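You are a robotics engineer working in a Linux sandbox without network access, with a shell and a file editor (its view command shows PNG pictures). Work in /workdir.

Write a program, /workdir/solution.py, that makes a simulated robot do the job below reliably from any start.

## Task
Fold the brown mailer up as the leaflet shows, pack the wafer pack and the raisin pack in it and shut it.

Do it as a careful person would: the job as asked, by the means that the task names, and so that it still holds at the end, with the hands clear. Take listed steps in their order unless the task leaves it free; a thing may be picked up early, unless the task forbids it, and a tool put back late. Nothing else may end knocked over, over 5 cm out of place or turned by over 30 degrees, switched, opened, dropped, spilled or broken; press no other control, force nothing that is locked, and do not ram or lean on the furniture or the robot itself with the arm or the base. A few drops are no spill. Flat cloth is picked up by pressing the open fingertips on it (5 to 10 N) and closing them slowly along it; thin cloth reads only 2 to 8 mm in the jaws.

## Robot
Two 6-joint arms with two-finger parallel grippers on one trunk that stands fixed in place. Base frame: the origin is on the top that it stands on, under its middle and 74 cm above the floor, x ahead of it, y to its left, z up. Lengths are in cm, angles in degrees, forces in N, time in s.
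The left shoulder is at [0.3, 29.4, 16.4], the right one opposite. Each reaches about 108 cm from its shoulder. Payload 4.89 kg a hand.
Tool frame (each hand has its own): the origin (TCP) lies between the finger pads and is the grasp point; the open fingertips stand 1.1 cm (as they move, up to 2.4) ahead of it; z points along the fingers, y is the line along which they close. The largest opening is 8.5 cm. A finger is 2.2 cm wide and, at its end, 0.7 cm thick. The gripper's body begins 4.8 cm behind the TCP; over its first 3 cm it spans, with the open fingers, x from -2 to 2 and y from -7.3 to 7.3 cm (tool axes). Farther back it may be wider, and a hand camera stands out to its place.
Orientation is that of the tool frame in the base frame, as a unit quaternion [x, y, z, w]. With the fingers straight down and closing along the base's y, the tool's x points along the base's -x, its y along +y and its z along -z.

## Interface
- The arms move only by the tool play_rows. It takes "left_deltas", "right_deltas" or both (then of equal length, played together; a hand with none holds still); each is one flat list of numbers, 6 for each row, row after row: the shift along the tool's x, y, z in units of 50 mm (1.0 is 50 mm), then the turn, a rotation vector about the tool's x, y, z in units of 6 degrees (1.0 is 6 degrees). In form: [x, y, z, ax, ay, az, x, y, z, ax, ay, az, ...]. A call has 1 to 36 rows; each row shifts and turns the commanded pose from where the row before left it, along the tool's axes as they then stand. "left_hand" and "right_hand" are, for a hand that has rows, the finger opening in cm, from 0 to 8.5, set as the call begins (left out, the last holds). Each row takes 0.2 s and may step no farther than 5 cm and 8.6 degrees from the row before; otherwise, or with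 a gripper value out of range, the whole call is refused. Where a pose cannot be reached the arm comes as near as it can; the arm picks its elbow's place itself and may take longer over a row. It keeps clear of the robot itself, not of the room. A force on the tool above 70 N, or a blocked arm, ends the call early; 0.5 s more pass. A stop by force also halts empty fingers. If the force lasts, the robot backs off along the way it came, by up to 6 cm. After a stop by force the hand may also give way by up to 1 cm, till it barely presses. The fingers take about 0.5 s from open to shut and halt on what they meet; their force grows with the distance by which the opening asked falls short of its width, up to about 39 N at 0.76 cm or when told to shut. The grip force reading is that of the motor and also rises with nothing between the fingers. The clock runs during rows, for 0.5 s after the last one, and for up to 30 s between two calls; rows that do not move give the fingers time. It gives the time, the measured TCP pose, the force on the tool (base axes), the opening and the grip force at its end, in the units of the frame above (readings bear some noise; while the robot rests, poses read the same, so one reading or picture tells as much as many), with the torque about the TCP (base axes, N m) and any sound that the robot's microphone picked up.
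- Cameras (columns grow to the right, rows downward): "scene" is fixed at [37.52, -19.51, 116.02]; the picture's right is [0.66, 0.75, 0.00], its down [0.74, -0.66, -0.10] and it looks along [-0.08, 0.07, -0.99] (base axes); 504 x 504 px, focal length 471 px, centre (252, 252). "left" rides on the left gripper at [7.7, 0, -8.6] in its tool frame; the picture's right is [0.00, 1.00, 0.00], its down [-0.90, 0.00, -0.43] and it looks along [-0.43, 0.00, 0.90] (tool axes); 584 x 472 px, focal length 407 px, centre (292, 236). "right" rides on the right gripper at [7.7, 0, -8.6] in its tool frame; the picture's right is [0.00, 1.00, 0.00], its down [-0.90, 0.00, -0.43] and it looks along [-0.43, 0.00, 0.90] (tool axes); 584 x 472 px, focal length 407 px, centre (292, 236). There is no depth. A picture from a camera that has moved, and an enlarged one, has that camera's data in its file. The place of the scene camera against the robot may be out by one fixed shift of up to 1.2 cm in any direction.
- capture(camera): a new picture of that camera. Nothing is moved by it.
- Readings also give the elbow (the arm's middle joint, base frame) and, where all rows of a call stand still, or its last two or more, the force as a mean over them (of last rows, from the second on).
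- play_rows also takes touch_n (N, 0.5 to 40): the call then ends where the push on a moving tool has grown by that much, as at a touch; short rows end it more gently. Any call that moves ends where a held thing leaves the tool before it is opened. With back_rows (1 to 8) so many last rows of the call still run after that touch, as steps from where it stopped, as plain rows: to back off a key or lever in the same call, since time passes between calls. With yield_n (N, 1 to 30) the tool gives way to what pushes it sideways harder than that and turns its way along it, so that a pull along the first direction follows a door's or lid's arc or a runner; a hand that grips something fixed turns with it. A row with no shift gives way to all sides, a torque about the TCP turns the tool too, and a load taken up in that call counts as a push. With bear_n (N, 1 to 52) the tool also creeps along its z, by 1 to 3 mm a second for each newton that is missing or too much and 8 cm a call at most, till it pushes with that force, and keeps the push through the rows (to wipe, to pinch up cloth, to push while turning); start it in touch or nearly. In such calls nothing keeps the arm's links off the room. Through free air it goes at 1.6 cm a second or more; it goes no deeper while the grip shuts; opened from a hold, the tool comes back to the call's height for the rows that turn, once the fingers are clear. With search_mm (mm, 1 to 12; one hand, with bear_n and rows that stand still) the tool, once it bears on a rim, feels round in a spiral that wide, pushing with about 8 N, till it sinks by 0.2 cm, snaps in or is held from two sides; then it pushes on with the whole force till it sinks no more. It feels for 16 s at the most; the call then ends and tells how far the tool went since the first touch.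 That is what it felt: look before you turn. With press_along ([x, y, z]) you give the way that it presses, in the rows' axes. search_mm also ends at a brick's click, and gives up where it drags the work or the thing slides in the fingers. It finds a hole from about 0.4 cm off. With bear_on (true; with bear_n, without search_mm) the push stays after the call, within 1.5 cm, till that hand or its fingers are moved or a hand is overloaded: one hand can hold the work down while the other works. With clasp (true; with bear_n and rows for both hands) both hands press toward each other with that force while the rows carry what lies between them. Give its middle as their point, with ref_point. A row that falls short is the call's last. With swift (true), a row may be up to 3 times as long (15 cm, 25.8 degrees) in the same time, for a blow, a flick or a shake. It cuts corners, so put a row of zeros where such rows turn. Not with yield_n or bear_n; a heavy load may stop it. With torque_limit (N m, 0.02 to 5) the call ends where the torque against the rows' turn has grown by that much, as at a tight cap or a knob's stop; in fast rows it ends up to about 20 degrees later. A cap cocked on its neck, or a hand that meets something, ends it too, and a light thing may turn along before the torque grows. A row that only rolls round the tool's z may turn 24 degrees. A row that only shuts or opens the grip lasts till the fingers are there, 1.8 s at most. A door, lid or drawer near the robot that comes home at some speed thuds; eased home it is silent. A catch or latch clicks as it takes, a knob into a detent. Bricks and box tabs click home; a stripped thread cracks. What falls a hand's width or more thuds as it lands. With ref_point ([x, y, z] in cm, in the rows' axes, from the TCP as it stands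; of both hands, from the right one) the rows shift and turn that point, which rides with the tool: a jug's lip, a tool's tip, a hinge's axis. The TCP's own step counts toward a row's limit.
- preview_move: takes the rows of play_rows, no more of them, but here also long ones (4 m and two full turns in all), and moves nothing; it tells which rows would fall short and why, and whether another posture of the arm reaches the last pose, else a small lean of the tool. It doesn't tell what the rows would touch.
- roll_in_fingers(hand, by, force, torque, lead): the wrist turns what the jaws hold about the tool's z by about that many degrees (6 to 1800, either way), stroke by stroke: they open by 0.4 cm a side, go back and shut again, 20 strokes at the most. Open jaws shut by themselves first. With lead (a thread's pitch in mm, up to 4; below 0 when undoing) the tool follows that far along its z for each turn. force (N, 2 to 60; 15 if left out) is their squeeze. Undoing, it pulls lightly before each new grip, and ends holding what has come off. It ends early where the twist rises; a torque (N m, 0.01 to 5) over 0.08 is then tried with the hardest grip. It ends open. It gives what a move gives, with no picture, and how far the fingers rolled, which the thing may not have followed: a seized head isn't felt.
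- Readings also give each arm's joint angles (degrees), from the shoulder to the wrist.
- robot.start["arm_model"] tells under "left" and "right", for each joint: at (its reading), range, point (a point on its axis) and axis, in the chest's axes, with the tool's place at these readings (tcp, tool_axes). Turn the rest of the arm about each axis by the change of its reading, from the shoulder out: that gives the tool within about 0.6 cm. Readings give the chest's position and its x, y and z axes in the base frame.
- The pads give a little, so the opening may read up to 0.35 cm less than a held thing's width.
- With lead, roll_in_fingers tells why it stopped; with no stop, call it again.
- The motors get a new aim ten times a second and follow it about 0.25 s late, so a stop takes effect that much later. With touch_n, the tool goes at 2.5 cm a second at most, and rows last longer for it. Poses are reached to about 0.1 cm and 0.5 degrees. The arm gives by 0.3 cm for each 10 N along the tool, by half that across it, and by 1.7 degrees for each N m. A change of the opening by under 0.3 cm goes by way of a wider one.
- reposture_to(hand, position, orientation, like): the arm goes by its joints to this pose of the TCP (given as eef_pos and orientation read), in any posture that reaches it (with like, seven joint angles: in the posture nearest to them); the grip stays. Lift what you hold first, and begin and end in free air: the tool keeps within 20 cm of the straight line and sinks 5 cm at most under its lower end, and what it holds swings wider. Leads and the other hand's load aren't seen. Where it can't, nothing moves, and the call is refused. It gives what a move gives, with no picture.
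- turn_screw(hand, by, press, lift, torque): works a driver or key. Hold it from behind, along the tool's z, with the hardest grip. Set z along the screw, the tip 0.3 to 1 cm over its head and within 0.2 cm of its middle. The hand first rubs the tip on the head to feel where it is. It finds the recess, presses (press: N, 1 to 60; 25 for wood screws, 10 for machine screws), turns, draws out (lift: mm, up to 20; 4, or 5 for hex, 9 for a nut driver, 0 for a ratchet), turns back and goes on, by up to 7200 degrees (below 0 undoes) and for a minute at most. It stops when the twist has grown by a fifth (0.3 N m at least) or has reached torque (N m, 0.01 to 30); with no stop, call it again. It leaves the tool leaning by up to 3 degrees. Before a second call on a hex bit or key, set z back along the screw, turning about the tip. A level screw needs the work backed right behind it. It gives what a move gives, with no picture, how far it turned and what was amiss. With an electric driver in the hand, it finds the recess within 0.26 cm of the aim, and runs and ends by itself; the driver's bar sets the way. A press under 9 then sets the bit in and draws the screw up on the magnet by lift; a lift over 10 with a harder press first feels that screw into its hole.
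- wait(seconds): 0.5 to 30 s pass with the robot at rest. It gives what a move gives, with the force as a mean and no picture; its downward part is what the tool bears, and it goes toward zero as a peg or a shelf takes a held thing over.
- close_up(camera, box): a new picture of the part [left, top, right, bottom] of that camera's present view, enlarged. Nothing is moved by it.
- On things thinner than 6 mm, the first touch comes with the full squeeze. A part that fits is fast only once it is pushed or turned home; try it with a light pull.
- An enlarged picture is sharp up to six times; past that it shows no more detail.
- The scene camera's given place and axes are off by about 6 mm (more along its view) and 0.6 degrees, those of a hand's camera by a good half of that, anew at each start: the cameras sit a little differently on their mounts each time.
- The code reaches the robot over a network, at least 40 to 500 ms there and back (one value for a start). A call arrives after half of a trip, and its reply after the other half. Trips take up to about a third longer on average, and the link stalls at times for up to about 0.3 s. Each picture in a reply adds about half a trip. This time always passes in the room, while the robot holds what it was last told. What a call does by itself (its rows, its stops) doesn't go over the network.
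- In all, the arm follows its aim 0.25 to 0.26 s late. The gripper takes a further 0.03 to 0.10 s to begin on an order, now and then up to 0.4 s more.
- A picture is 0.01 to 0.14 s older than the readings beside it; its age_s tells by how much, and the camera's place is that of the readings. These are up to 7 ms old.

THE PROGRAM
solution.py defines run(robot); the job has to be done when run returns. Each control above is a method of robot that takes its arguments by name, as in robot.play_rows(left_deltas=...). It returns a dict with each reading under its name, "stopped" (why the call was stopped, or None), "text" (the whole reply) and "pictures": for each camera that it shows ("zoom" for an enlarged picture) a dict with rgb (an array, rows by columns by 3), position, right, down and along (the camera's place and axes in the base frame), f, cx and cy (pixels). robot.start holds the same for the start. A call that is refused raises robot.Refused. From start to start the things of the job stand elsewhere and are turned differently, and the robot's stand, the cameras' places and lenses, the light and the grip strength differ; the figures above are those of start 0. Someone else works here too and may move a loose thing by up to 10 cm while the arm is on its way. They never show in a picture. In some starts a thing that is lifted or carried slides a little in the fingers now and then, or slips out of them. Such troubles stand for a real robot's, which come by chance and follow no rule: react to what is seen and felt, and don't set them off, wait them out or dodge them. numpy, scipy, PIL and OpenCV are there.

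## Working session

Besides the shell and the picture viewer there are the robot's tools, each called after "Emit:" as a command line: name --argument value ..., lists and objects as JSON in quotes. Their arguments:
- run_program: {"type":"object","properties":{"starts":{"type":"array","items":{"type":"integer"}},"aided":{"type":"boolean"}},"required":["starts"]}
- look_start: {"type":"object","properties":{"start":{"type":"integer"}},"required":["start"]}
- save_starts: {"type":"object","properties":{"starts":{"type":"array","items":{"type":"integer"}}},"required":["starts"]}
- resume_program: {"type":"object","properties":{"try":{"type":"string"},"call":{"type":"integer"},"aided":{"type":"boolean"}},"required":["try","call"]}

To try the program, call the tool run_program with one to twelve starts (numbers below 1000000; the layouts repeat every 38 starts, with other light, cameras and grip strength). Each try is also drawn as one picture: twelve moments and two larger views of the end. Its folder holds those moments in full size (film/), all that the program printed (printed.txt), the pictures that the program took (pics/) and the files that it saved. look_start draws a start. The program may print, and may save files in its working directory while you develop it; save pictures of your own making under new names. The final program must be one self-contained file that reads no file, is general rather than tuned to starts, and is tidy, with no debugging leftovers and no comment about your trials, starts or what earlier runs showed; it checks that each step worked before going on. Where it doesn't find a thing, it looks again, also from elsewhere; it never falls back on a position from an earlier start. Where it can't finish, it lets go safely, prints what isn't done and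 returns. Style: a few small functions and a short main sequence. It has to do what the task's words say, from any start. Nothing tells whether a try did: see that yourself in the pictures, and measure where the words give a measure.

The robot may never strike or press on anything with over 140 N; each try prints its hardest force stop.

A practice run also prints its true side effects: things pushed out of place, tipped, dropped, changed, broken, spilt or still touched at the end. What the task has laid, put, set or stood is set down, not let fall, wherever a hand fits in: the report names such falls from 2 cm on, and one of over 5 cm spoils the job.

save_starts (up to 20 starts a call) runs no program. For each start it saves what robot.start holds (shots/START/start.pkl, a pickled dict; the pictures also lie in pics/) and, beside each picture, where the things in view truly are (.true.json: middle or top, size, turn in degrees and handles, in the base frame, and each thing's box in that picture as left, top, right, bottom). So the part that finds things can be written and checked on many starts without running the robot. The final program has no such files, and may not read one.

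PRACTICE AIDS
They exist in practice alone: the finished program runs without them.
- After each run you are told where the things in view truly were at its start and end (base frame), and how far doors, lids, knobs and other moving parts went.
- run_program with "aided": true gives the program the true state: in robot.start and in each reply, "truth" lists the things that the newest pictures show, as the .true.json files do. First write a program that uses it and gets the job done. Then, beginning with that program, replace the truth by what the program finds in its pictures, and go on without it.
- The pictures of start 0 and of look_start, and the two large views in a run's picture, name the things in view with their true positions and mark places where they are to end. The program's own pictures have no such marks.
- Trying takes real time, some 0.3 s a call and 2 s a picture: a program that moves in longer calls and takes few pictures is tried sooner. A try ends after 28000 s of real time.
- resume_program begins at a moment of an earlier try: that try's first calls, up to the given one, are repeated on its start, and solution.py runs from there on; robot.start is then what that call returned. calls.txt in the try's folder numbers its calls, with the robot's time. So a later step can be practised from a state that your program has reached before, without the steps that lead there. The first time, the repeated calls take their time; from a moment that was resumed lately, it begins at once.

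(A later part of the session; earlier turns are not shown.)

Emit:
run_program --starts '[221,231,237,239,240,241,242,243,244,246,247,248]'

```text
start 221: the program ran to its end; ended at 307 s after 181 calls; force stops 3, the hardest at 70 N; side effects: none; picture: runs/101_start221/film.png
truly, at the start (base frame, cm): brown mailer middle [24.1, -3.3, 0.2], turned 82.0 degrees; wafer pack middle [27.8, -35.1, 0.9], turned 61.0 degrees; brown mailer inside top [23.7, -3.2, 0.3], turned 82.0 degrees; raisin pack middle [18.7, 28.5, 0.9], turned 177.0 degrees; brown mailer left front ear middle [31.0, -15.9, 0.2], turned to -0.0 degrees (shut 90.0, open 0.0); brown mailer right front ear middle [34.3, 6.9, 0.2], turned to -0.0 degrees (shut 90.0, open 0.0); brown mailer left inner wall middle [21.3, -22.5, 0.2], turned to 0.0 degrees (shut 90.0, open 0.0); brown mailer left wall top middle [21.8, -19.1, 0.2], turned to 0.0 degrees (shut 90.0, open 0.0); brown mailer left outer wall middle [22.3, -15.6, 0.2], turned to -0.0 degrees (shut 90.0, open 0.0); brown mailer right inner wall middle [26.9, 16.0, 0.2], turned to 0.0 degrees (shut 90.0, open 0.0); brown mailer front wall middle [32.8, -4.5, 0.2], turned to 0.0 degrees (shut 90.0, open 0.0); brown mailer right wall top middle [26.4, 12.6, 0.2], turned to 0.0 degrees (shut 90.0, open 0.0); brown mailer right outer wall middle [25.9, 9.1, 0.2], turned to -0.0 degrees (shut 90.0, open 0.0)
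truly, at the end (base frame, cm): brown mailer middle [22.2, -3.8, 0.2], turned 89.0 degrees; wafer pack middle [28.2, -45.5, 0.9], turned 0.0 degrees; brown mailer inside top [21.8, -3.8, 0.3], turned 89.0 degrees; raisin pack middle [28.1, 45.1, 0.9], turned 120.0 degrees; brown mailer left back ear middle [13.4, -15.2, 0.2], turned to 0.6 degrees (shut 90.0, open 0.0); brown mailer left outer wall middle [22.1, -16.3, 0.2], turned to 0.7 degrees (shut 90.0, open 0.0); brown mailer back wall middle [13.4, -3.7, 0.2], turned to 0.0 degrees (shut 90.0, open 0.0); brown mailer left wall top middle [22.0, -19.8, 0.2], turned to -0.0 degrees (shut 90.0, open 0.0); brown mailer left front ear middle [30.5, -15.4, 1.4], turned to 0.0 degrees (shut 90.0, open 0.0); brown mailer front wall middle [30.7, -3.9, 1.4], turned to 24.3 degrees (shut 90.0, open 0.0); brown mailer left lid wing middle [4.6, -14.2, 0.2], turned to 0.0 degrees (shut 90.0, open 0.0); brown mailer left inner wall middle [22.0, -23.2, 0.3], turned to -0.1 degrees (shut 90.0, open 0.0); brown mailer lid middle [4.8, -3.7, 0.2], turned to -0.0 degrees (shut 90.0, open 0.0); brown mailer right back ear middle [13.7, 7.7, 0.2], turned to 0.7 degrees (shut 90.0, open 0.0); brown mailer right outer wall middle [22.3, 8.7, 0.2], turned to 0.2 degrees (shut 90.0, open 0.0); brown mailer right front ear middle [30.7, 7.6, 1.4], turned to 0.0 degrees (shut 90.0, open 0.0)
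truly, parts that move: brown mailer left front ear turns from 90 (shut) to 0 (open) degrees: -0 at the start, -0 to -0 on the way, 0 at the end; brown mailer right front ear turns from 90 (shut) to 0 (open) degrees: -0 at the start, -0 to -0 on the way, 0 at the end; brown mailer left inner wall turns from 90 (shut) to 0 (open) degrees: 0 at the start, -0.1 to 0 on the way, -0.1 at the end; brown mailer left wall top turns from 90 (shut) to 0 (open) degrees: 0 at the start, -0.1 to 0 on the way, -0 at the end; brown mailer left outer wall turns from 90 (shut) to 0 (open) degrees: -0 at the start, -0 to 0.7 on the way, 0.7 at the end; brown mailer right inner wall turns from 90 (shut) to 0 (open) degrees: 0 at the start, -0.2 to 0 on the way, -0.2 at the end; brown mailer front wall turns from 90 (shut) to 0 (open) degrees: 0 at the start, 0 to 59.4 on the way, 24.3 at the end; brown mailer right wall top turns from 90 (shut) to 0 (open) degrees: 0 at the start, -0.2 to 0 on the way, -0.2 at the end
   ! 83 ['drag_blank', 'scoop'] stopped in row 7 (right hand): the force on the tool passed its limit at 70 N (the readings are from after the stop); the commanded pose is now the measured one
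   ! 107 ['scoop', 'bear_on_edge'] stopped in row 3 (right hand): the force on the tool passed its limit at 70 N (the readings are from after the stop); the commanded pose is now the measured one
   ! 116 ['take', 'grip'] stopped in row 1 (right hand): the force on the tool passed its limit at 70 N (the readings are from after the stop); the commanded pose is now the measured one
FAILED at call 181 Failure('the blank did not follow the hand') @ fetch:923>check:22
Not done: folding the mailer, packing it, shutting it (the blank did not follow the hand)

start 231: the program ran to its end; ended at 935 s after 430 calls; force stops 0; side effects: none; picture: runs/101_start231/film.png
truly, at the start (base frame, cm): brown mailer middle [11.4, 12.9, 0.2], turned -92.0 degrees; wafer pack middle [32.3, 46.7, 0.9], turned 67.0 degrees; brown mailer inside top [11.8, 12.9, 0.3], turned -92.0 degrees; raisin pack middle [14.3, -24.7, 0.9], turned 15.0 degrees; mailer leaflet middle [51.6, 21.2, 13.3], turned -78.0 degrees; brown mailer tuck flap middle [37.1, 11.8, 0.2], turned to -0.0 degrees (shut 90.0, open 0.0); brown mailer right lid wing middle [28.5, 1.6, 0.2], turned to 0.0 degrees (shut 90.0, open 0.0); brown mailer lid middle [28.9, 12.2, 0.2], turned to -0.0 degrees (shut 90.0, open 0.0); brown mailer left lid wing middle [29.3, 22.7, 0.2], turned to 0.0 degrees (shut 90.0, open 0.0); brown mailer back wall middle [20.2, 12.5, 0.2], turned to -0.0 degrees (shut 90.0, open 0.0); brown mailer right back ear middle [19.6, 1.0, 0.2], turned to 0.0 degrees (shut 90.0, open 0.0); brown mailer left back ear middle [20.6, 24.0, 0.2], turned to 0.0 degrees (shut 90.0, open 0.0); brown mailer right outer wall middle [10.9, 0.4, 0.2], turned to -0.0 degrees (shut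 90.0, open 0.0); brown mailer right wall top middle [10.8, -3.1, 0.2], turned to 0.0 degrees (shut 90.0, open 0.0); brown mailer right inner wall middle [10.6, -6.5, 0.2], turned to 0.0 degrees (shut 90.0, open 0.0); brown mailer left outer wall middle [11.9, 25.4, 0.2], turned to -0.0 degrees (shut 90.0, open 0.0)
truly, at the end (base frame, cm): brown mailer middle [21.6, -4.1, 0.2], turned 114.0 degrees; wafer pack middle [19.3, -5.4, 1.2], turned -65.0 degrees; brown mailer inside top [21.3, -4.3, 0.3], turned 114.0 degrees; raisin pack middle [22.8, -3.2, 1.2], turned 115.0 degrees; mailer leaflet middle [51.6, 21.2, 13.3], turned -78.0 degrees; brown mailer left wall top middle [25.3, -12.3, 6.5], turned to 89.8 degrees (shut 90.0, open 0.0); brown mailer left outer wall middle [25.5, -12.6, 3.3], turned to 89.5 degrees (shut 90.0, open 0.0); brown mailer left back ear middle [22.3, -13.7, 3.3], turned to 89.5 degrees (shut 90.0, open 0.0); brown mailer left lid wing middle [24.4, -11.5, 4.2], turned to 97.7 degrees (shut 90.0, open 0.0); brown mailer left inner wall middle [25.2, -12.0, 3.4], turned to 89.6 degrees (shut 90.0, open 0.0); brown mailer left front ear middle [28.4, -10.9, 3.4], turned to 89.5 degrees (shut 90.0, open 0.0)
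truly, parts that move: brown mailer tuck flap turns from 90 (shut) to 0 (open) degrees: -0 at the start, -19.7 to 113.6 on the way, 85 at the end; brown mailer right lid wing turns from 90 (shut) to 0 (open) degrees: 0 at the start, -5.6 to 172 on the way, 97.8 at the end; brown mailer lid turns from 90 (shut) to 0 (open) degrees: -0 at the start, -45 to 93.7 on the way, 93.6 at the end; brown mailer left lid wing turns from 90 (shut) to 0 (open) degrees: 0 at the start, 0 to 172 on the way, 97.7 at the end; brown mailer back wall turns from 90 (shut) to 0 (open) degrees: -0 at the start, -0.1 to 156.4 on the way, 86 at the end; brown mailer right back ear turns from 90 (shut) to 0 (open) degrees: 0 at the start, -63 to 169.5 on the way, 89.5 at the end; brown mailer left back ear turns from 90 (shut) to 0 (open) degrees: 0 at the start, -63 to 166.8 on the way, 89.5 at the end; brown mailer right outer wall turns from 90 (shut) to 0 (open) degrees: -0 at the start, -0 to 90.5 on the way, 89.5 at the end

start 237: the program ran to its end; ended at 786 s after 396 calls; force stops 0; side effects: none; picture: runs/101_start237/film.png
truly, at the start (base frame, cm): brown mailer middle [20.3, -1.1, 0.2], turned 121.0 degrees; wafer pack middle [10.4, -27.7, 0.9], turned -47.0 degrees; brown mailer inside top [20.0, -1.3, 0.3], turned 121.0 degrees; raisin pack middle [14.4, 24.7, 0.9], turned 116.0 degrees; brown mailer front wall middle [27.8, 3.4, 0.2], turned to 0.0 degrees (shut 90.0, open 0.0); brown mailer right front ear middle [21.8, 13.2, 0.2], turned to -0.0 degrees (shut 90.0, open 0.0)
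truly, at the end (base frame, cm): brown mailer middle [24.9, 4.2, 0.2], turned 65.0 degrees; brown mailer right wall top middle [28.7, 12.4, 6.5], turned to 89.4 degrees (shut 90.0, open 0.0); brown mailer right back ear middle [25.6, 13.8, 3.4], turned to 89.5 degrees (shut 90.0, open 0.0); brown mailer right outer wall middle [28.8, 12.7, 3.3], turned to 89.5 degrees (shut 90.0, open 0.0); brown mailer right lid wing middle [27.6, 11.7, 4.1], turned to 97.1 degrees (shut 90.0, open 0.0); brown mailer right inner wall middle [28.5, 12.1, 3.4], turned to 89.9 degrees (shut 90.0, open 0.0); brown mailer right front ear middle [31.8, 11.0, 3.4], turned to 89.4 degrees (shut 90.0, open 0.0); brown mailer lid middle [24.3, 4.5, 6.4], turned to 95.2 degrees (shut 90.0, open 0.0)
truly, parts that move: brown mailer front wall turns from 90 (shut) to 0 (open) degrees: 0 at the start, 0 to 159.7 on the way, 84.7 at the end; brown mailer right front ear turns from 90 (shut) to 0 (open) degrees: -0 at the start, -67 to 161.7 on the way, 89.4 at the end; brown mailer right wall top turns from 90 (shut) to 0 (open) degrees: 0 at the start, -0.1 to 91.4 on the way, 89.4 at the end; brown mailer right inner wall turns from 90 (shut) to 0 (open) degrees: 0 at the start, -0.1 to 137.7 on the way, 89.9 at the end; brown mailer right outer wall turns from 90 (shut) to 0 (open) degrees: -0 at the start, -0.1 to 90.4 on the way, 89.5 at the end; brown mailer right back ear turns from 90 (shut) to 0 (open) degrees: 0 at the start, -60.6 to 155 on the way, 89.5 at the end; brown mailer back wall turns from 90 (shut) to 0 (open) degrees: -0 at the start, -0 to 155.7 on the way, 85.1 at the end; brown mailer left inner wall turns from 90 (shut) to 0 (open) degrees: 0 at the start, 0 to 131.8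 on the way, 89.7 at the end

start 239: the program ran to its end; ended at 97 s after 45 calls; force stops 0; side effects: none; picture: runs/101_start239/film.png
truly, at the start (base frame, cm): brown mailer middle [28.1, 8.2, 0.2], turned 95.0 degrees; wafer pack middle [8.0, -26.7, 0.9], turned -161.0 degrees; brown mailer inside top [27.7, 8.2, 0.3], turned 95.0 degrees; raisin pack middle [14.5, 29.9, 0.9], turned 90.0 degrees; brown mailer left front ear middle [37.8, -2.5, 0.2], turned to -0.0 degrees (shut 90.0, open 0.0); brown mailer front wall middle [36.9, 9.0, 0.2], turned to 0.0 degrees (shut 90.0, open 0.0); brown mailer left inner wall middle [29.9, -11.1, 0.2], turned to 0.0 degrees (shut 90.0, open 0.0); brown mailer left wall top middle [29.6, -7.7, 0.2], turned to 0.0 degrees (shut 90.0, open 0.0); brown mailer left outer wall middle [29.3, -4.3, 0.2], turned to -0.0 degrees (shut 90.0, open 0.0)
truly, at the end (base frame, cm): brown mailer middle [28.1, 8.2, 0.2], turned 95.0 degrees; wafer pack middle [8.0, -26.7, 0.9], turned -161.0 degrees; brown mailer inside top [27.7, 8.2, 0.3], turned 95.0 degrees; raisin pack middle [13.0, 36.8, 0.9], turned 89.0 degrees; brown mailer right back ear middle [18.4, 18.8, 0.2], turned to 0.0 degrees (shut 90.0, open 0.0); brown mailer right lid wing middle [9.8, 17.1, 0.2], turned to 0.0 degrees (shut 90.0, open 0.0); brown mailer right outer wall middle [27.0, 20.6, 0.2], turned to -0.0 degrees (shut 90.0, open 0.0); brown mailer right wall top middle [26.7, 24.1, 0.2], turned to 0.0 degrees (shut 90.0, open 0.0); brown mailer right inner wall middle [26.3, 27.5, 0.2], turned to 0.0 degrees (shut 90.0, open 0.0); brown mailer back wall middle [19.3, 7.4, 0.2], turned to -0.0 degrees (shut 90.0,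 open 0.0); brown mailer lid middle [10.8, 6.6, 0.2], turned to -0.0 degrees (shut 90.0, open 0.0); brown mailer tuck flap middle [2.5, 5.8, 0.2], turned to -0.0 degrees (shut 90.0, open 0.0); brown mailer right front ear middle [35.7, 20.4, 0.2], turned to -0.0 degrees (shut 90.0, open 0.0); mailer leaflet middle [-15.7, 9.6, 13.3], turned 90.0 degrees; brown mailer left lid wing middle [11.7, -3.9, 0.2], turned to 0.0 degrees (shut 90.0, open 0.0); brown mailer front wall middle [36.9, 9.0, 0.2], turned to 0.0 degrees (shut 90.0, open 0.0)
truly, parts that move: brown mailer left front ear turns from 90 (shut) to 0 (open) degrees: -0 at the start, -0 to -0 on the way, -0 at the end; brown mailer front wall turns from 90 (shut) to 0 (open) degrees: 0 at the start, 0 to 0 on the way, 0 at the end; brown mailer left inner wall turns from 90 (shut) to 0 (open) degrees: 0 at the start, 0 to 0 on the way, 0 at the end; brown mailer left wall top turns from 90 (shut) to 0 (open) degrees: 0 at the start, 0 to 0 on the way, 0 at the end; brown mailer left outer wall turns from 90 (shut) to 0 (open) degrees: -0 at the start, -0 to -0 on the way, -0 at the end; brown mailer right wall top turns from 90 (shut) to 0 (open) degrees: 0 at the start, 0 to 0 on the way, 0 at the end; brown mailer right inner wall turns from 90 (shut) to 0 (open) degrees: 0 at the start, 0 to 0 on the way, 0 at the end; brown mailer right outer wall turns from 90 (shut) to 0 (open) degrees: -0 at the start, -0 to -0 on the way, -0 at the end
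FAILED at call 42 Failure('there is no way to take the raisin pack') @ fetch:921>drag_blank:879>park:699>move_pack:685>check:22
Not done: folding the mailer, packing it, shutting it (there is no way to take the raisin pack)

start 240: the program ran to its end; ended at 766 s after 382 calls; force stops 0; side effects: none; picture: runs/101_start240/film.png
truly, at the start (base frame, cm): brown mailer middle [17.0, 4.3, 0.2], turned 89.0 degrees; wafer pack middle [26.9, -27.5, 0.9], turned 26.0 degrees; brown mailer inside top [16.6, 4.3, 0.3], turned 89.0 degrees; raisin pack middle [17.8, 36.5, 0.9], turned 130.0 degrees; brown mailer left front ear middle [25.5, -7.3, 0.2], turned to -0.0 degrees (shut 90.0, open 0.0)
truly, at the end (base frame, cm): brown mailer middle [25.1, 4.0, 0.2], turned 65.0 degrees; brown mailer right wall top middle [28.9, 12.2, 6.5], turned to 89.8 degrees (shut 90.0, open 0.0); brown mailer right back ear middle [25.7, 13.6, 3.4], turned to 89.4 degrees (shut 90.0, open 0.0); brown mailer right outer wall middle [29.0, 12.5, 3.3], turned to 89.5 degrees (shut 90.0, open 0.0); brown mailer right inner wall middle [28.7, 11.8, 3.4], turned to 89.5 degrees (shut 90.0, open 0.0); brown mailer right front ear middle [32.0, 10.7, 3.4], turned to 89.4 degrees (shut 90.0, open 0.0); brown mailer lid middle [24.4, 4.3, 6.4], turned to 95.7 degrees (shut 90.0, open 0.0)
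truly, parts that move: brown mailer left front ear turns from 90 (shut) to 0 (open) degrees: -0 at the start, -69.3 to 148.2 on the way, 89.4 at the end; brown mailer right front ear turns from 90 (shut) to 0 (open) degrees: -0 at the start, -69.3 to 154 on the way, 89.4 at the end; brown mailer right inner wall turns from 90 (shut) to 0 (open) degrees: 0 at the start, 0 to 137 on the way, 89.5 at the end; brown mailer right wall top turns from 90 (shut) to 0 (open) degrees: 0 at the start, -0.2 to 91.9 on the way, 89.8 at the end; brown mailer right outer wall turns from 90 (shut) to 0 (open) degrees: -0 at the start, -0.1 to 90.5 on the way, 89.5 at the end; brown mailer front wall turns from 90 (shut) to 0 (open) degrees: 0 at the start, 0 to 160.2 on the way, 84.6 at the end; brown mailer right back ear turns from 90 (shut) to 0 (open) degrees: 0 at the start, -64.7 to 161.4 on the way, 89.4 at the end; brown mailer back wall turns from 90 (shut) to 0 (open) degrees: -0 at the start, -0 to 157 on the way, 84.5 at the end

start 241: the program ran to its end; ended at 946 s after 442 calls; force stops 0; side effects: none; picture: runs/101_start241/film.png
truly, at the start (base frame, cm): brown mailer middle [24.7, 9.5, 0.2], turned 107.0 degrees; wafer pack middle [22.8, -32.3, 0.9], turned -167.0 degrees; brown mailer inside top [24.3, 9.4, 0.3], turned 107.0 degrees; raisin pack middle [20.8, 39.0, 0.9], turned 1.0 degrees
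truly, at the end (base frame, cm): brown mailer middle [24.8, 4.2, 0.2], turned 66.0 degrees; brown mailer right wall top middle [28.6, 12.4, 6.5], turned to 88.6 degrees (shut 90.0, open 0.0); brown mailer right outer wall middle [28.7, 12.7, 3.3], turned to 89.5 degrees (shut 90.0, open 0.0); brown mailer right inner wall middle [28.4, 12.1, 3.4], turned to 90.8 degrees (shut 90.0, open 0.0); brown mailer right front ear middle [31.7, 11.0, 3.4], turned to 89.4 degrees (shut 90.0, open 0.0); brown mailer lid middle [24.3, 4.5, 6.4], turned to 94.9 degrees (shut 90.0, open 0.0)
truly, parts that move: brown mailer right front ear turns from 90 (shut) to 0 (open) degrees: -0 at the start, -63.3 to 156.2 on the way, 89.4 at the end; brown mailer right outer wall turns from 90 (shut) to 0 (open) degrees: -0 at the start, -0.1 to 90.4 on the way, 89.5 at the end; brown mailer right wall top turns from 90 (shut) to 0 (open) degrees: 0 at the start, 0 to 91 on the way, 88.6 at the end; brown mailer right inner wall turns from 90 (shut) to 0 (open) degrees: 0 at the start, 0 to 137.2 on the way, 90.8 at the end; brown mailer front wall turns from 90 (shut) to 0 (open) degrees: 0 at the start, 0 to 158.5 on the way, 84.4 at the end; brown mailer right back ear turns from 90 (shut) to 0 (open) degrees: 0 at the start, -59 to 156.8 on the way, 89.5 at the end; brown mailer back wall turns from 90 (shut) to 0 (open) degrees: -0 at the start, -0 to 155.2 on the way, 85.6 at the end; brown mailer left front ear turns from 90 (shut) to 0 (open) degrees: -0 at the start, -63.3 to 152.9 on the way, 89.4 at the end

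start 242: the program ran to its end; ended at 996 s after 465 calls; force stops 0; side effects: none; picture: runs/101_start242/film.png
truly, at the start (base frame, cm): brown mailer middle [16.5, 0.3, 0.2], turned 68.0 degrees; wafer pack middle [16.3, -31.7, 0.9], turned 69.0 degrees; brown mailer inside top [16.1, 0.4, 0.3], turned 68.0 degrees; raisin pack middle [13.4, 21.3, 0.9], turned 166.0 degrees; brown mailer right front ear middle [28.8, 7.7, 0.2], turned to -0.0 degrees (shut 90.0, open 0.0); brown mailer right inner wall middle [23.6, 18.3, 0.2], turned to 0.0 degrees (shut 90.0, open 0.0); brown mailer right wall top middle [22.4, 15.1, 0.2], turned to 0.0 degrees (shut 90.0, open 0.0); brown mailer right outer wall middle [21.1, 11.9, 0.2], turned to -0.0 degrees (shut 90.0, open 0.0)
truly, at the end (base frame, cm): brown mailer middle [24.8, 4.3, 0.2], turned 65.0 degrees; wafer pack middle [23.1, 5.9, 1.2], turned 61.0 degrees; brown mailer inside top [24.5, 4.5, 0.3], turned 65.0 degrees; raisin pack middle [26.8, 3.4, 1.2], turned -114.0 degrees; brown mailer tuck flap middle [29.5, 2.2, 13.3], turned to 37.4 degrees (shut 90.0, open 0.0); brown mailer lid middle [23.0, 5.1, 9.9], turned to 57.0 degrees (shut 90.0, open 0.0); brown mailer left lid wing middle [21.1, -2.6, 8.1], turned to 98.2 degrees (shut 90.0, open 0.0); brown mailer left wall top middle [21.1, -3.9, 6.5], turned to 85.9 degrees (shut 90.0, open 0.0); brown mailer left inner wall middle [21.2, -3.5, 3.4], turned to 93.4 degrees (shut 90.0, open 0.0); brown mailer left back ear middle [17.9, -2.4, 3.4], turned to 89.4 degrees (shut 90.0, open 0.0); brown mailer left outer wall middle [20.9, -4.2, 3.3], turned to 89.5 degrees (shut 90.0, open 0.0); brown mailer left front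 ear middle [24.2, -5.3, 3.4], turned to 89.4 degrees (shut 90.0, open 0.0); brown mailer back wall middle [19.4, 6.8, 3.3], turned to 84.5 degrees (shut 90.0, open 0.0); brown mailer right wall top middle [28.6, 12.5, 6.5], turned to 86.8 degrees (shut 90.0, open 0.0); brown mailer front wall middle [30.3, 1.8, 3.3], turned to 83.9 degrees (shut 90.0, open 0.0); brown mailer right inner wall middle [28.4, 12.2, 3.4], turned to 92.5 degrees (shut 90.0, open 0.0)
truly, parts that move: brown mailer right front ear turns from 90 (shut) to 0 (open) degrees: -0 at the start, -68.9 to 162.9 on the way, 89.4 at the end; brown mailer right inner wall turns from 90 (shut) to 0 (open) degrees: 0 at the start, 0 to 136.7 on the way, 92.5 at the end; brown mailer right wall top turns from 90 (shut) to 0 (open) degrees: 0 at the start, -0.2 to 91.3 on the way, 86.8 at the end; brown mailer right outer wall turns from 90 (shut) to 0 (open) degrees: -0 at the start, -0.1 to 90.5 on the way, 89.5 at the end; brown mailer right back ear turns from 90 (shut) to 0 (open) degrees: 0 at the start, -63.9 to 153.5 on the way, 89.4 at the end; brown mailer right lid wing turns from 90 (shut) to 0 (open) degrees: 0 at the start, 0 to 172 on the way, 97.9 at the end; brown mailer front wall turns from 90 (shut) to 0 (open) degrees: 0 at the start, 0 to 160 on the way, 83.9 at the end; brown mailer back wall turns from 90 (shut) to 0 (open) degrees: -0 at the start, -0.1 to 156.7 on the way, 84.5 at the end
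FAILED at call 465 Failure('the lid does not stay down') @ shut:1179
Not done: shutting it (the lid does not stay down)

start 243: the program ran to its end; ended at 1160 s after 490 calls; force stops 0; side effects: none; picture: runs/101_start243/film.png
truly, at the start (base frame, cm): brown mailer middle [18.4, 9.5, 0.2], turned 58.0 degrees; wafer pack middle [22.1, -26.5, 0.9], turned -86.0 degrees; brown mailer inside top [18.0, 9.7, 0.3], turned 58.0 degrees; brown mailer right front ear middle [31.8, 14.8, 0.2], turned to -0.0 degrees (shut 90.0, open 0.0); brown mailer front wall middle [25.8, 4.9, 0.2], turned to 0.0 degrees (shut 90.0, open 0.0); brown mailer left front ear middle [19.7, -4.8, 0.2], turned to -0.0 degrees (shut 90.0, open 0.0)
truly, at the end (base frame, cm): brown mailer middle [24.9, 4.4, 0.2], turned 67.0 degrees; wafer pack middle [22.5, 4.9, 1.2], turned -114.0 degrees; brown mailer inside top [24.5, 4.5, 0.3], turned 67.0 degrees; raisin pack middle [26.7, 3.6, 1.2], turned 66.0 degrees; brown mailer tuck flap middle [29.7, 2.3, 13.3], turned to 31.4 degrees (shut 90.0, open 0.0); brown mailer lid middle [23.2, 5.1, 9.7], turned to 58.1 degrees (shut 90.0, open 0.0); brown mailer right lid wing middle [27.6, 11.7, 7.9], turned to 98.8 degrees (shut 90.0, open 0.0); brown mailer right wall top middle [28.5, 12.7, 6.5], turned to 89.5 degrees (shut 90.0, open 0.0); brown mailer left lid wing middle [21.3, -2.6, 7.9], turned to 98.7 degrees (shut 90.0, open 0.0); brown mailer right back ear middle [25.3, 14.0, 3.4], turned to 89.4 degrees (shut 90.0, open 0.0); brown mailer back wall middle [19.4, 6.8, 3.3], turned to 84.7 degrees (shut 90.0, open 0.0); brown mailer right inner wall middle [28.3, 12.3, 3.4], turned to 89.8 degrees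 (shut 90.0, open 0.0); brown mailer right outer wall middle [28.6, 13.0, 3.3], turned to 89.5 degrees (shut 90.0, open 0.0); brown mailer left wall top middle [21.3, -3.9, 6.5], turned to 88.4 degrees (shut 90.0, open 0.0); brown mailer front wall middle [30.3, 2.0, 3.3], turned to 84.1 degrees (shut 90.0, open 0.0); brown mailer left back ear middle [18.1, -2.5, 3.4], turned to 89.4 degrees (shut 90.0, open 0.0)
truly, parts that move: brown mailer right front ear turns from 90 (shut) to 0 (open) degrees: -0 at the start, -50.3 to 166.8 on the way, 89.4 at the end; brown mailer front wall turns from 90 (shut) to 0 (open) degrees: 0 at the start, 0 to 154.7 on the way, 84.1 at the end; brown mailer left front ear turns from 90 (shut) to 0 (open) degrees: -0 at the start, -50.3 to 152.6 on the way, 89.4 at the end; brown mailer right inner wall turns from 90 (shut) to 0 (open) degrees: 0 at the start, 0 to 136.9 on the way, 89.8 at the end; brown mailer right wall top turns from 90 (shut) to 0 (open) degrees: 0 at the start, -0.1 to 92.1 on the way, 89.5 at the end; brown mailer right outer wall turns from 90 (shut) to 0 (open) degrees: -0 at the start, -0 to 90.5 on the way, 89.5 at the end; brown mailer right back ear turns from 90 (shut) to 0 (open) degrees: 0 at the start, -65.8 to 151.7 on the way, 89.4 at the end; brown mailer right lid wing turns from 90 (shut) to 0 (open) degrees: 0 at the start, 0 to 172 on the way, 98.8 at the end
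FAILED at call 490 Failure('the lid does not stay down') @ shut:1179
Not done: shutting it (the lid does not stay down)

start 244: the program ran to its end; ended at 946 s after 430 calls; force stops 0; side effects: none; picture: runs/101_start244/film.png
truly, at the start (base frame, cm): brown mailer middle [23.0, 4.9, 0.2], turned 79.0 degrees; wafer pack middle [11.3, -26.0, 0.9], turned 72.0 degrees; brown mailer inside top [22.6, 4.9, 0.3], turned 79.0 degrees; raisin pack middle [-0.5, 26.5, 0.9], turned 141.0 degrees; brown mailer left front ear middle [29.3, -8.1, 0.2], turned to -0.0 degrees (shut 90.0, open 0.0); brown mailer front wall middle [31.6, 3.1, 0.2], turned to 0.0 degrees (shut 90.0, open 0.0); brown mailer right inner wall middle [26.8, 23.9, 0.2], turned to 0.0 degrees (shut 90.0, open 0.0); brown mailer right front ear middle [33.7, 14.4, 0.2], turned to -0.0 degrees (shut 90.0, open 0.0); brown mailer right wall top middle [26.1, 20.5, 0.2], turned to 0.0 degrees (shut 90.0, open 0.0)
truly, at the end (base frame, cm): brown mailer middle [25.0, 4.1, 0.2], turned 65.0 degrees; brown mailer right wall top middle [28.8, 12.3, 6.5], turned to 88.4 degrees (shut 90.0, open 0.0); brown mailer right outer wall middle [28.9, 12.6, 3.3], turned to 89.5 degrees (shut 90.0, open 0.0); brown mailer right inner wall middle [28.6, 12.0, 3.4], turned to 90.9 degrees (shut 90.0, open 0.0); brown mailer right front ear middle [31.9, 10.9, 3.4], turned to 89.5 degrees (shut 90.0, open 0.0); brown mailer lid middle [24.6, 4.3, 6.5], turned to 92.6 degrees (shut 90.0, open 0.0)
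truly, parts that move: brown mailer left front ear turns from 90 (shut) to 0 (open) degrees: -0 at the start, -68.9 to 140 on the way, 89.5 at the end; brown mailer front wall turns from 90 (shut) to 0 (open) degrees: 0 at the start, 0 to 159.9 on the way, 85.4 at the end; brown mailer right inner wall turns from 90 (shut) to 0 (open) degrees: 0 at the start, 0 to 139.4 on the way, 90.9 at the end; brown mailer right front ear turns from 90 (shut) to 0 (open) degrees: -0 at the start, -68.9 to 147.1 on the way, 89.5 at the end; brown mailer right wall top turns from 90 (shut) to 0 (open) degrees: 0 at the start, 0 to 91.1 on the way, 88.4 at the end; brown mailer right outer wall turns from 90 (shut) to 0 (open) degrees: -0 at the start, -0.1 to 90.5 on the way, 89.5 at the end; brown mailer right back ear turns from 90 (shut) to 0 (open) degrees: 0 at the start, -66.9 to 172 on the way, 89.5 at the end; brown mailer right lid wing turns from 90 (shut) to 0 (open) degrees: 0 at the start, 0 to 172 on the way, 98.6 at the end

start 246: the program ran to its end; ended at 823 s after 398 calls; force stops 0; side effects: none; picture: runs/101_start246/film.png
truly, at the start (base frame, cm): brown mailer middle [0.0, 17.4, 0.2], turned -70.0 degrees; wafer pack middle [25.2, 51.0, 0.9], turned 156.0 degrees; brown mailer inside top [0.3, 17.5, 0.3], turned -70.0 degrees; mailer leaflet middle [47.2, 11.3, 13.3], turned -81.0 degrees
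truly, at the end (base frame, cm): brown mailer middle [21.5, -4.4, 0.2], turned 113.0 degrees; wafer pack middle [19.5, -5.5, 1.2], turned 116.0 degrees; brown mailer inside top [21.1, -4.5, 0.3], turned 113.0 degrees; raisin pack middle [23.0, -3.1, 1.2], turned -65.0 degrees; brown mailer left wall top middle [25.0, -12.7, 6.5], turned to 91.0 degrees (shut 90.0, open 0.0); mailer leaflet middle [47.2, 11.3, 13.3], turned -81.0 degrees; brown mailer left outer wall middle [25.1, -13.0, 3.3], turned to 89.5 degrees (shut 90.0, open 0.0); brown mailer left back ear middle [21.8, -14.0, 3.4], turned to 89.4 degrees (shut 90.0, open 0.0); brown mailer left lid wing middle [23.9, -12.2, 3.9], turned to 90.7 degrees (shut 90.0, open 0.0); brown mailer left front ear middle [28.2, -11.4, 3.4], turned to 89.4 degrees (shut 90.0, open 0.0); brown mailer left inner wall middle [24.8, -12.3, 3.3], turned to 88.3 degrees (shut 90.0, open 0.0)
truly, parts that move: brown mailer tuck flap turns from 90 (shut) to 0 (open) degrees: -0 at the start, -19.7 to 112.8 on the way, 81.6 at the end; brown mailer lid turns from 90 (shut) to 0 (open) degrees: -0 at the start, -45 to 97.2 on the way, 97.1 at the end; brown mailer left lid wing turns from 90 (shut) to 0 (open) degrees: 0 at the start, 0 to 172 on the way, 90.7 at the end; brown mailer back wall turns from 90 (shut) to 0 (open) degrees: -0 at the start, -0.1 to 156 on the way, 84.8 at the end; brown mailer left back ear turns from 90 (shut) to 0 (open) degrees: 0 at the start, -61.5 to 157.5 on the way, 89.4 at the end; brown mailer left outer wall turns from 90 (shut) to 0 (open) degrees: -0 at the start, -0.1 to 90.5 on the way, 89.5 at the end; brown mailer right lid wing turns from 90 (shut) to 0 (open) degrees: 0 at the start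, -5.3 to 172 on the way, 98.2 at the end; brown mailer right back ear turns from 90 (shut) to 0 (open) degrees: 0 at the start, -61.5 to 166.1 on the way, 89.4 at the end

start 247: the program ran to its end; ended at 901 s after 396 calls; force stops 0; side effects: none; picture: runs/101_start247/film.png
truly, at the start (base frame, cm): brown mailer middle [24.2, 1.6, 0.2], turned 71.0 degrees; wafer pack middle [20.0, -31.8, 0.9], turned -77.0 degrees; brown mailer inside top [23.8, 1.7, 0.3], turned 71.0 degrees; raisin pack middle [24.1, 29.0, 0.9], turned -84.0 degrees; brown mailer left front ear middle [28.6, -12.1, 0.2], turned to -0.0 degrees (shut 90.0, open 0.0); brown mailer front wall middle [32.5, -1.3, 0.2], turned to 0.0 degrees (shut 90.0, open 0.0); brown mailer right inner wall middle [30.5, 19.9, 0.2], turned to 0.0 degrees (shut 90.0, open 0.0); brown mailer right front ear middle [36.1, 9.6, 0.2], turned to -0.0 degrees (shut 90.0, open 0.0)
truly, at the end (base frame, cm): brown mailer middle [25.0, 4.1, 0.2], turned 65.0 degrees; brown mailer right wall top middle [28.8, 12.3, 6.5], turned to 90.7 degrees (shut 90.0, open 0.0); brown mailer right back ear middle [25.7, 13.7, 3.4], turned to 89.5 degrees (shut 90.0, open 0.0); brown mailer right outer wall middle [28.9, 12.6, 3.3], turned to 89.5 degrees (shut 90.0, open 0.0); brown mailer right inner wall middle [28.6, 11.9, 3.3], turned to 88.6 degrees (shut 90.0, open 0.0); brown mailer right front ear middle [31.9, 10.8, 3.4], turned to 89.5 degrees (shut 90.0, open 0.0); brown mailer lid middle [24.4, 4.3, 6.5], turned to 94.3 degrees (shut 90.0, open 0.0)
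truly, parts that move: brown mailer left front ear turns from 90 (shut) to 0 (open) degrees: -0 at the start, -67.9 to 152.1 on the way, 89.4 at the end; brown mailer front wall turns from 90 (shut) to 0 (open) degrees: 0 at the start, 0 to 159.8 on the way, 84.9 at the end; brown mailer right inner wall turns from 90 (shut) to 0 (open) degrees: 0 at the start, -0.1 to 137 on the way, 88.6 at the end; brown mailer right front ear turns from 90 (shut) to 0 (open) degrees: -0 at the start, -67.9 to 160.3 on the way, 89.5 at the end; brown mailer right wall top turns from 90 (shut) to 0 (open) degrees: 0 at the start, -0.1 to 93 on the way, 90.7 at the end; brown mailer right outer wall turns from 90 (shut) to 0 (open) degrees: -0 at the start, -0.1 to 90.4 on the way, 89.5 at the end; brown mailer right back ear turns from 90 (shut) to 0 (open) degrees: 0 at the start, -56.2 to 156.9 on the way, 89.5 at the end; brown mailer right lid wing turns from 90 (shut) to 0 (open) degrees: 0 at the start, 0 to 171.3 on the way, 98.5 at the end

start 248: the program ran to its end; ended at 866 s after 385 calls; force stops 0; side effects: none; picture: runs/101_start248/film.png
truly, at the start (base frame, cm): brown mailer middle [22.7, 1.0, 0.2], turned 64.0 degrees; wafer pack middle [28.6, -32.3, 0.9], turned 163.0 degrees; brown mailer inside top [22.3, 1.2, 0.3], turned 64.0 degrees; raisin pack middle [32.0, 32.5, 0.9], turned 119.0 degrees; brown mailer right inner wall middle [31.3, 18.4, 0.2], turned to 0.0 degrees (shut 90.0, open 0.0); brown mailer right wall top middle [29.7, 15.3, 0.2], turned to 0.0 degrees (shut 90.0, open 0.0); brown mailer right front ear middle [35.5, 7.5, 0.2], turned to -0.0 degrees (shut 90.0, open 0.0); brown mailer right outer wall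 middle [28.2, 12.2, 0.2], turned to -0.0 degrees (shut 90.0, open 0.0)
truly, at the end (base frame, cm): brown mailer middle [25.0, 4.2, 0.2], turned 65.0 degrees; brown mailer right wall top middle [28.8, 12.3, 6.4], turned to 92.1 degrees (shut 90.0, open 0.0); brown mailer right back ear middle [25.7, 13.8, 3.4], turned to 89.5 degrees (shut 90.0, open 0.0); brown mailer right outer wall middle [29.0, 12.6, 3.3], turned to 89.5 degrees (shut 90.0, open 0.0); brown mailer right inner wall middle [28.7, 12.0, 3.3], turned to 87.3 degrees (shut 90.0, open 0.0); brown mailer right front ear middle [31.9, 10.9, 3.4], turned to 89.5 degrees (shut 90.0, open 0.0); brown mailer lid middle [24.4, 4.5, 6.3], turned to 96.8 degrees (shut 90.0, open 0.0)
truly, parts that move: brown mailer right inner wall turns from 90 (shut) to 0 (open) degrees: 0 at the start, -0.1 to 137.9 on the way, 87.3 at the end; brown mailer right wall top turns from 90 (shut) to 0 (open) degrees: 0 at the start, -0.1 to 93.4 on the way, 92.1 at the end; brown mailer right front ear turns from 90 (shut) to 0 (open) degrees: -0 at the start, -70.1 to 159.4 on the way, 89.5 at the end; brown mailer right outer wall turns from 90 (shut) to 0 (open) degrees: -0 at the start, -0.1 to 90.5 on the way, 89.5 at the end; brown mailer right back ear turns from 90 (shut) to 0 (open) degrees: 0 at the start, -57.8 to 156.3 on the way, 89.5 at the end; brown mailer right lid wing turns from 90 (shut) to 0 (open) degrees: 0 at the start, 0 to 171.1 on the way, 99.3 at the end; brown mailer back wall turns from 90 (shut) to 0 (open) degrees: -0 at the start, -0 to 154.8 on the way, 84.9 at the end; brown mailer front wall turns from 90 (shut) to 0 (open) degrees: 0 at the start, 0 to 160.3 on the way, 84.9 at the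 end
```

```bash
cd /workdir; for s in 242 243 247; do echo == $s; grep -n "swing_lid\|find_box \|= fit" runs/101_start$s/log.txt | awk -v s=$s 'f||/swing_lid/{f=1;print}' | cut -d: -f2- | cut -c1-120 | grep -v "make_way" | head -44; done; for s in 242 243 247 244; do grep "fold_wing\|fold_tuck\|slide_box\|take_over" runs/101_start$s/log.txt | grep -v "travel" | cut -c1-90 | tail -34 > /tmp/w$s.txt; done; paste /tmp/w242.txt /tmp/w243.txt /tmp/w247.txt | sed 's/ | *//g; s/fold_//g' | column -t -s$'\t' | cut -c1-200
```

```text
== 242
386 swing_lid>travel   r:29.8,-9.7,29.0 F-0,0,-0 o8.53/0 | 
387 swing_lid>travel   r:29.8,-9.6,28.5 F1,0,-1 o8.53/0 | 
388 shut>swing_lid   r:20.6,-5.2,8.1 F-0,-0,0 o8.53/0 | 
389 swing_lid>press   r:20.7,-5.2,7.3 F0,0,-0 o8.53/0 | 
391 swing_lid>travel   l:13.1,12.1,29.1 F-0,0,0 o3.1/0 | 
392 swing_lid>travel   l:13.2,11.6,23.1 F-1,-0,-0 o3.1/0 | 
393 shut>swing_lid   l:15.8,10.1,18.2 F1,1,4 o3.11/2 | 
394 shut>swing_lid   l:20.2,8.2,19.1 F-1,-2,4 o3.06/1 | 
395 shut>swing_lid   l:23.7,6.5,18.0 F1,-1,4 o3.28/1 | 
396 shut>swing_lid   l:26.6,5.2,15.7 F1,-4,5 o3.48/1 | 
397 shut>swing_lid   l:28.5,4.3,12.6 F2,-2,2 o3.85/1 | 
398 shut>swing_lid   l:29.5,3.8,10.9 F10,-1,35 o5.53/19 | 
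399 shut>swing_lid   l:28.8,4.2,10.1 F0,0,2 o4.7/1 | !! left-tool 6
400 shut>swing_lid   l:28.5,4.6,10.1 F-1,-1,4 o4.32/1 | 
401 shut>swing_lid   l:28.7,4.5,9.1 F-1,2,9 o4.49/2 | 
402 shut>swing_lid   l:28.7,4.5,12.8 F-0,1,1 o4.37/0 | 
405 shut>swing_lid   r:29.7,-9.3,28.0 F-0,1,-1 o8.52/0 | 
    = fit 25.16,4.34,66.12,0.00 
    = fit 25.00,4.15,63.90,0.00 
    = fit 25.60,4.40,66.10,2.55 
    = fit 25.00,4.21,65.00,1.40 
    = fit 25.60,4.34,67.16,-1.34 
    = fit 25.04,4.09,64.74,-2.30 
    = find_box 25.00,4.00,65.00 45.8
416 swing_lid>travel   r:29.6,-9.6,29.1 F0,-0,0 o8.52/0 | 
417 swing_lid>travel   r:29.8,-9.6,28.4 F-0,-0,-0 o8.52/0 | 
418 shut>swing_lid   r:20.6,-5.3,8.0 F0,0,1 o8.52/0 | 
419 swing_lid>press   r:20.6,-5.3,7.3 F0,0,-0 o8.52/0 | 
421 swing_lid>travel   l:28.6,4.4,29.0 F0,-0,-1 o3.54/0 | 
422 swing_lid>travel   l:28.4,4.6,20.3 F-0,0,0 o3.54/0 | 
423 shut>swing_lid   l:27.5,5.3,14.7 F3,-1,3 o3.6/2 | 
424 shut>swing_lid   l:28.4,4.7,12.7 F4,-2,2 o3.84/1 | 
425 shut>swing_lid   l:29.3,4.4,9.9 F6,-3,9 o4.53/2 | 
426 shut>swing_lid   l:28.5,4.8,10.0 F-0,-0,1 o4.36/1 | 
427 shut>swing_lid   l:28.7,4.7,9.0 F-1,5,12 o4.46/1 | 
428 shut>swing_lid   l:28.6,4.7,12.7 F-0,1,0 o4.34/0 | 
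431 shut>swing_lid   r:30.0,-9.7,28.1 F1,1,0 o8.55/0 | 
    = fit 25.25,4.40,65.30,0.00 
    = fit 25.00,4.09,64.72,0.00 
    = fit 25.60,4.46,67.00,2.31 
    = fit 25.40,4.00,65.00,1.25 
    = fit 25.60,4.34,66.88,-1.54 
    = fit 25.30,4.00,63.78,-2.51 
    = find_box 25.00,4.00,65.00 44.24
== 243
396 swing_lid>travel   r:29.7,-9.7,28.8 F-0,-1,-0 o8.53/0 | 
397 swing_lid>travel   r:29.8,-9.5,28.5 F-0,1,0 o8.53/0 | 
398 shut>swing_lid   r:20.6,-5.1,8.2 F-0,2,-0 o8.53/0 | 
399 swing_lid>press   r:20.7,-5.2,7.5 F0,0,-0 o8.53/0 | 
401 swing_lid>travel   l:12.4,12.1,29.0 F0,0,0 o3.08/0 | 
402 swing_lid>travel   l:12.5,12.1,22.8 F0,-1,-0 o3.08/0 | 
403 shut>swing_lid   l:15.6,10.6,18.1 F-0,3,5 o3.11/1 | 
404 shut>swing_lid   l:20.5,8.4,19.1 F1,0,5 o3.11/2 | 
405 shut>swing_lid   l:23.8,6.9,18.1 F-1,-2,4 o3.24/1 | 
406 shut>swing_lid   l:26.7,5.5,15.9 F2,-1,3 o3.47/1 | 
407 shut>swing_lid   l:28.6,4.6,12.8 F4,-0,2 o3.84/1 | 
408 shut>swing_lid   l:29.6,4.2,11.0 F8,-2,38 o5.32/21 | 
409 shut>swing_lid   l:29.2,4.3,10.2 F1,0,0 o4.77/1 | !! left-tool 5
410 shut>swing_lid   l:28.6,4.6,10.0 F-1,0,2 o4.39/0 | 
411 shut>swing_lid   l:28.7,4.5,9.1 F-1,1,9 o4.44/2 | 
412 shut>swing_lid   l:28.7,4.5,12.7 F-1,0,0 o4.37/0 | 
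415 shut>swing_lid   r:29.7,-9.4,28.0 F0,1,-0 o8.53/0 | 
    = fit 25.00,3.94,66.82,0.00 
    = fit 25.00,4.45,65.10,0.00 
    = fit 25.40,3.85,67.12,2.46 
    = fit 25.00,4.51,66.08,1.55 
    = fit 25.40,3.91,65.52,-1.41 
    = fit 25.35,4.40,63.60,-1.85 
    = find_box 25.00,4.00,65.00 46.96
426 swing_lid>travel   r:29.8,-9.8,28.7 F-0,0,-0 o8.53/0 | 
427 swing_lid>travel   r:29.8,-9.5,28.4 F-0,1,-0 o8.53/0 | 
428 shut>swing_lid   r:20.6,-5.3,8.2 F-0,-0,-0 o8.53/0 | 
429 swing_lid>press   r:20.7,-5.4,7.5 F-0,-0,0 o8.53/0 | 
431 swing_lid>travel   l:28.6,4.7,28.8 F0,-0,0 o3.47/0 | 
432 swing_lid>travel   l:28.7,4.6,20.8 F0,0,0 o3.47/0 | 
433 shut>swing_lid   l:27.2,5.1,15.0 F-1,0,1 o3.52/0 | 
434 shut>swing_lid   l:28.4,4.6,12.8 F1,-0,1 o3.82/0 | 
435 shut>swing_lid   l:29.2,4.2,10.1 F5,-2,8 o4.52/2 | 
436 shut>swing_lid   l:28.5,4.5,10.1 F-1,1,1 o4.43/0 | 
437 shut>swing_lid   l:28.6,4.5,9.1 F-0,2,8 o4.47/2 | 
438 shut>swing_lid   l:28.6,4.5,12.8 F-0,1,0 o4.43/0 | 
441 shut>swing_lid   r:29.8,-9.7,28.3 F-0,0,-0 o8.54/0 | 
    = fit 25.00,4.00,67.48,0.00 
    = fit 25.00,4.51,65.46,0.00 
    = fit 25.55,4.00,66.82,2.30 
    = fit 25.40,4.36,65.18,1.58 
    = fit 25.45,4.00,66.70,-1.31 
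    = fit 25.14,4.46,64.12,-2.25 
452 shut>find_box capture scene  | 
== 247
368 swing_lid>travel   r:29.6,-9.7,29.1 F1,0,0 o8.49/0 | 
369 swing_lid>travel   r:29.7,-9.4,28.5 F-0,1,1 o8.49/0 | 
370 shut>swing_lid   r:20.6,-5.2,7.9 F0,1,0 o8.49/0 | 
371 swing_lid>press   r:20.6,-5.2,7.4 F0,0,2 o8.49/0 | 
373 swing_lid>travel   l:13.1,11.9,29.0 F1,-1,0 o3.07/0 | 
374 swing_lid>travel   l:12.9,11.8,23.0 F0,0,-1 o3.07/0 | 
375 shut>swing_lid   l:15.8,10.4,18.2 F-1,-1,4 o3.11/1 | 
376 shut>swing_lid   l:20.3,8.3,19.1 F0,1,4 o3.11/1 | 
377 shut>swing_lid   l:23.7,6.8,18.2 F1,0,6 o3.27/1 | 
378 shut>swing_lid   l:26.6,5.4,15.9 F2,-2,4 o3.42/1 | 
379 shut>swing_lid   l:28.5,4.5,12.9 F3,-3,3 o3.81/1 | 
380 shut>swing_lid   l:29.0,4.2,10.0 F4,-2,1 o4.42/2 | 
381 shut>swing_lid   l:28.5,4.5,10.2 F0,-1,2 o4.4/0 | 
382 shut>swing_lid   l:28.6,4.4,8.8 F1,-1,3 o4.4/0 | 
383 shut>swing_lid   l:28.6,4.4,12.8 F-1,-0,0 o4.4/0 | 
386 shut>swing_lid   r:29.6,-9.6,28.2 F-0,1,1 o8.51/0 | 
    = fit 25.40,3.60,65.00,0.00 
    = fit 24.75,4.25,65.20,0.00 
    = fit 25.40,3.69,65.40,-2.25 
    = fit 24.75,4.25,65.20,-2.35 
    = fit 25.40,3.69,65.40,-6.00 
    = fit 24.74,4.15,64.08,-0.41 
    = find_box 25.00,4.00,65.00 11.600000000000001bash: column: command not found
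```

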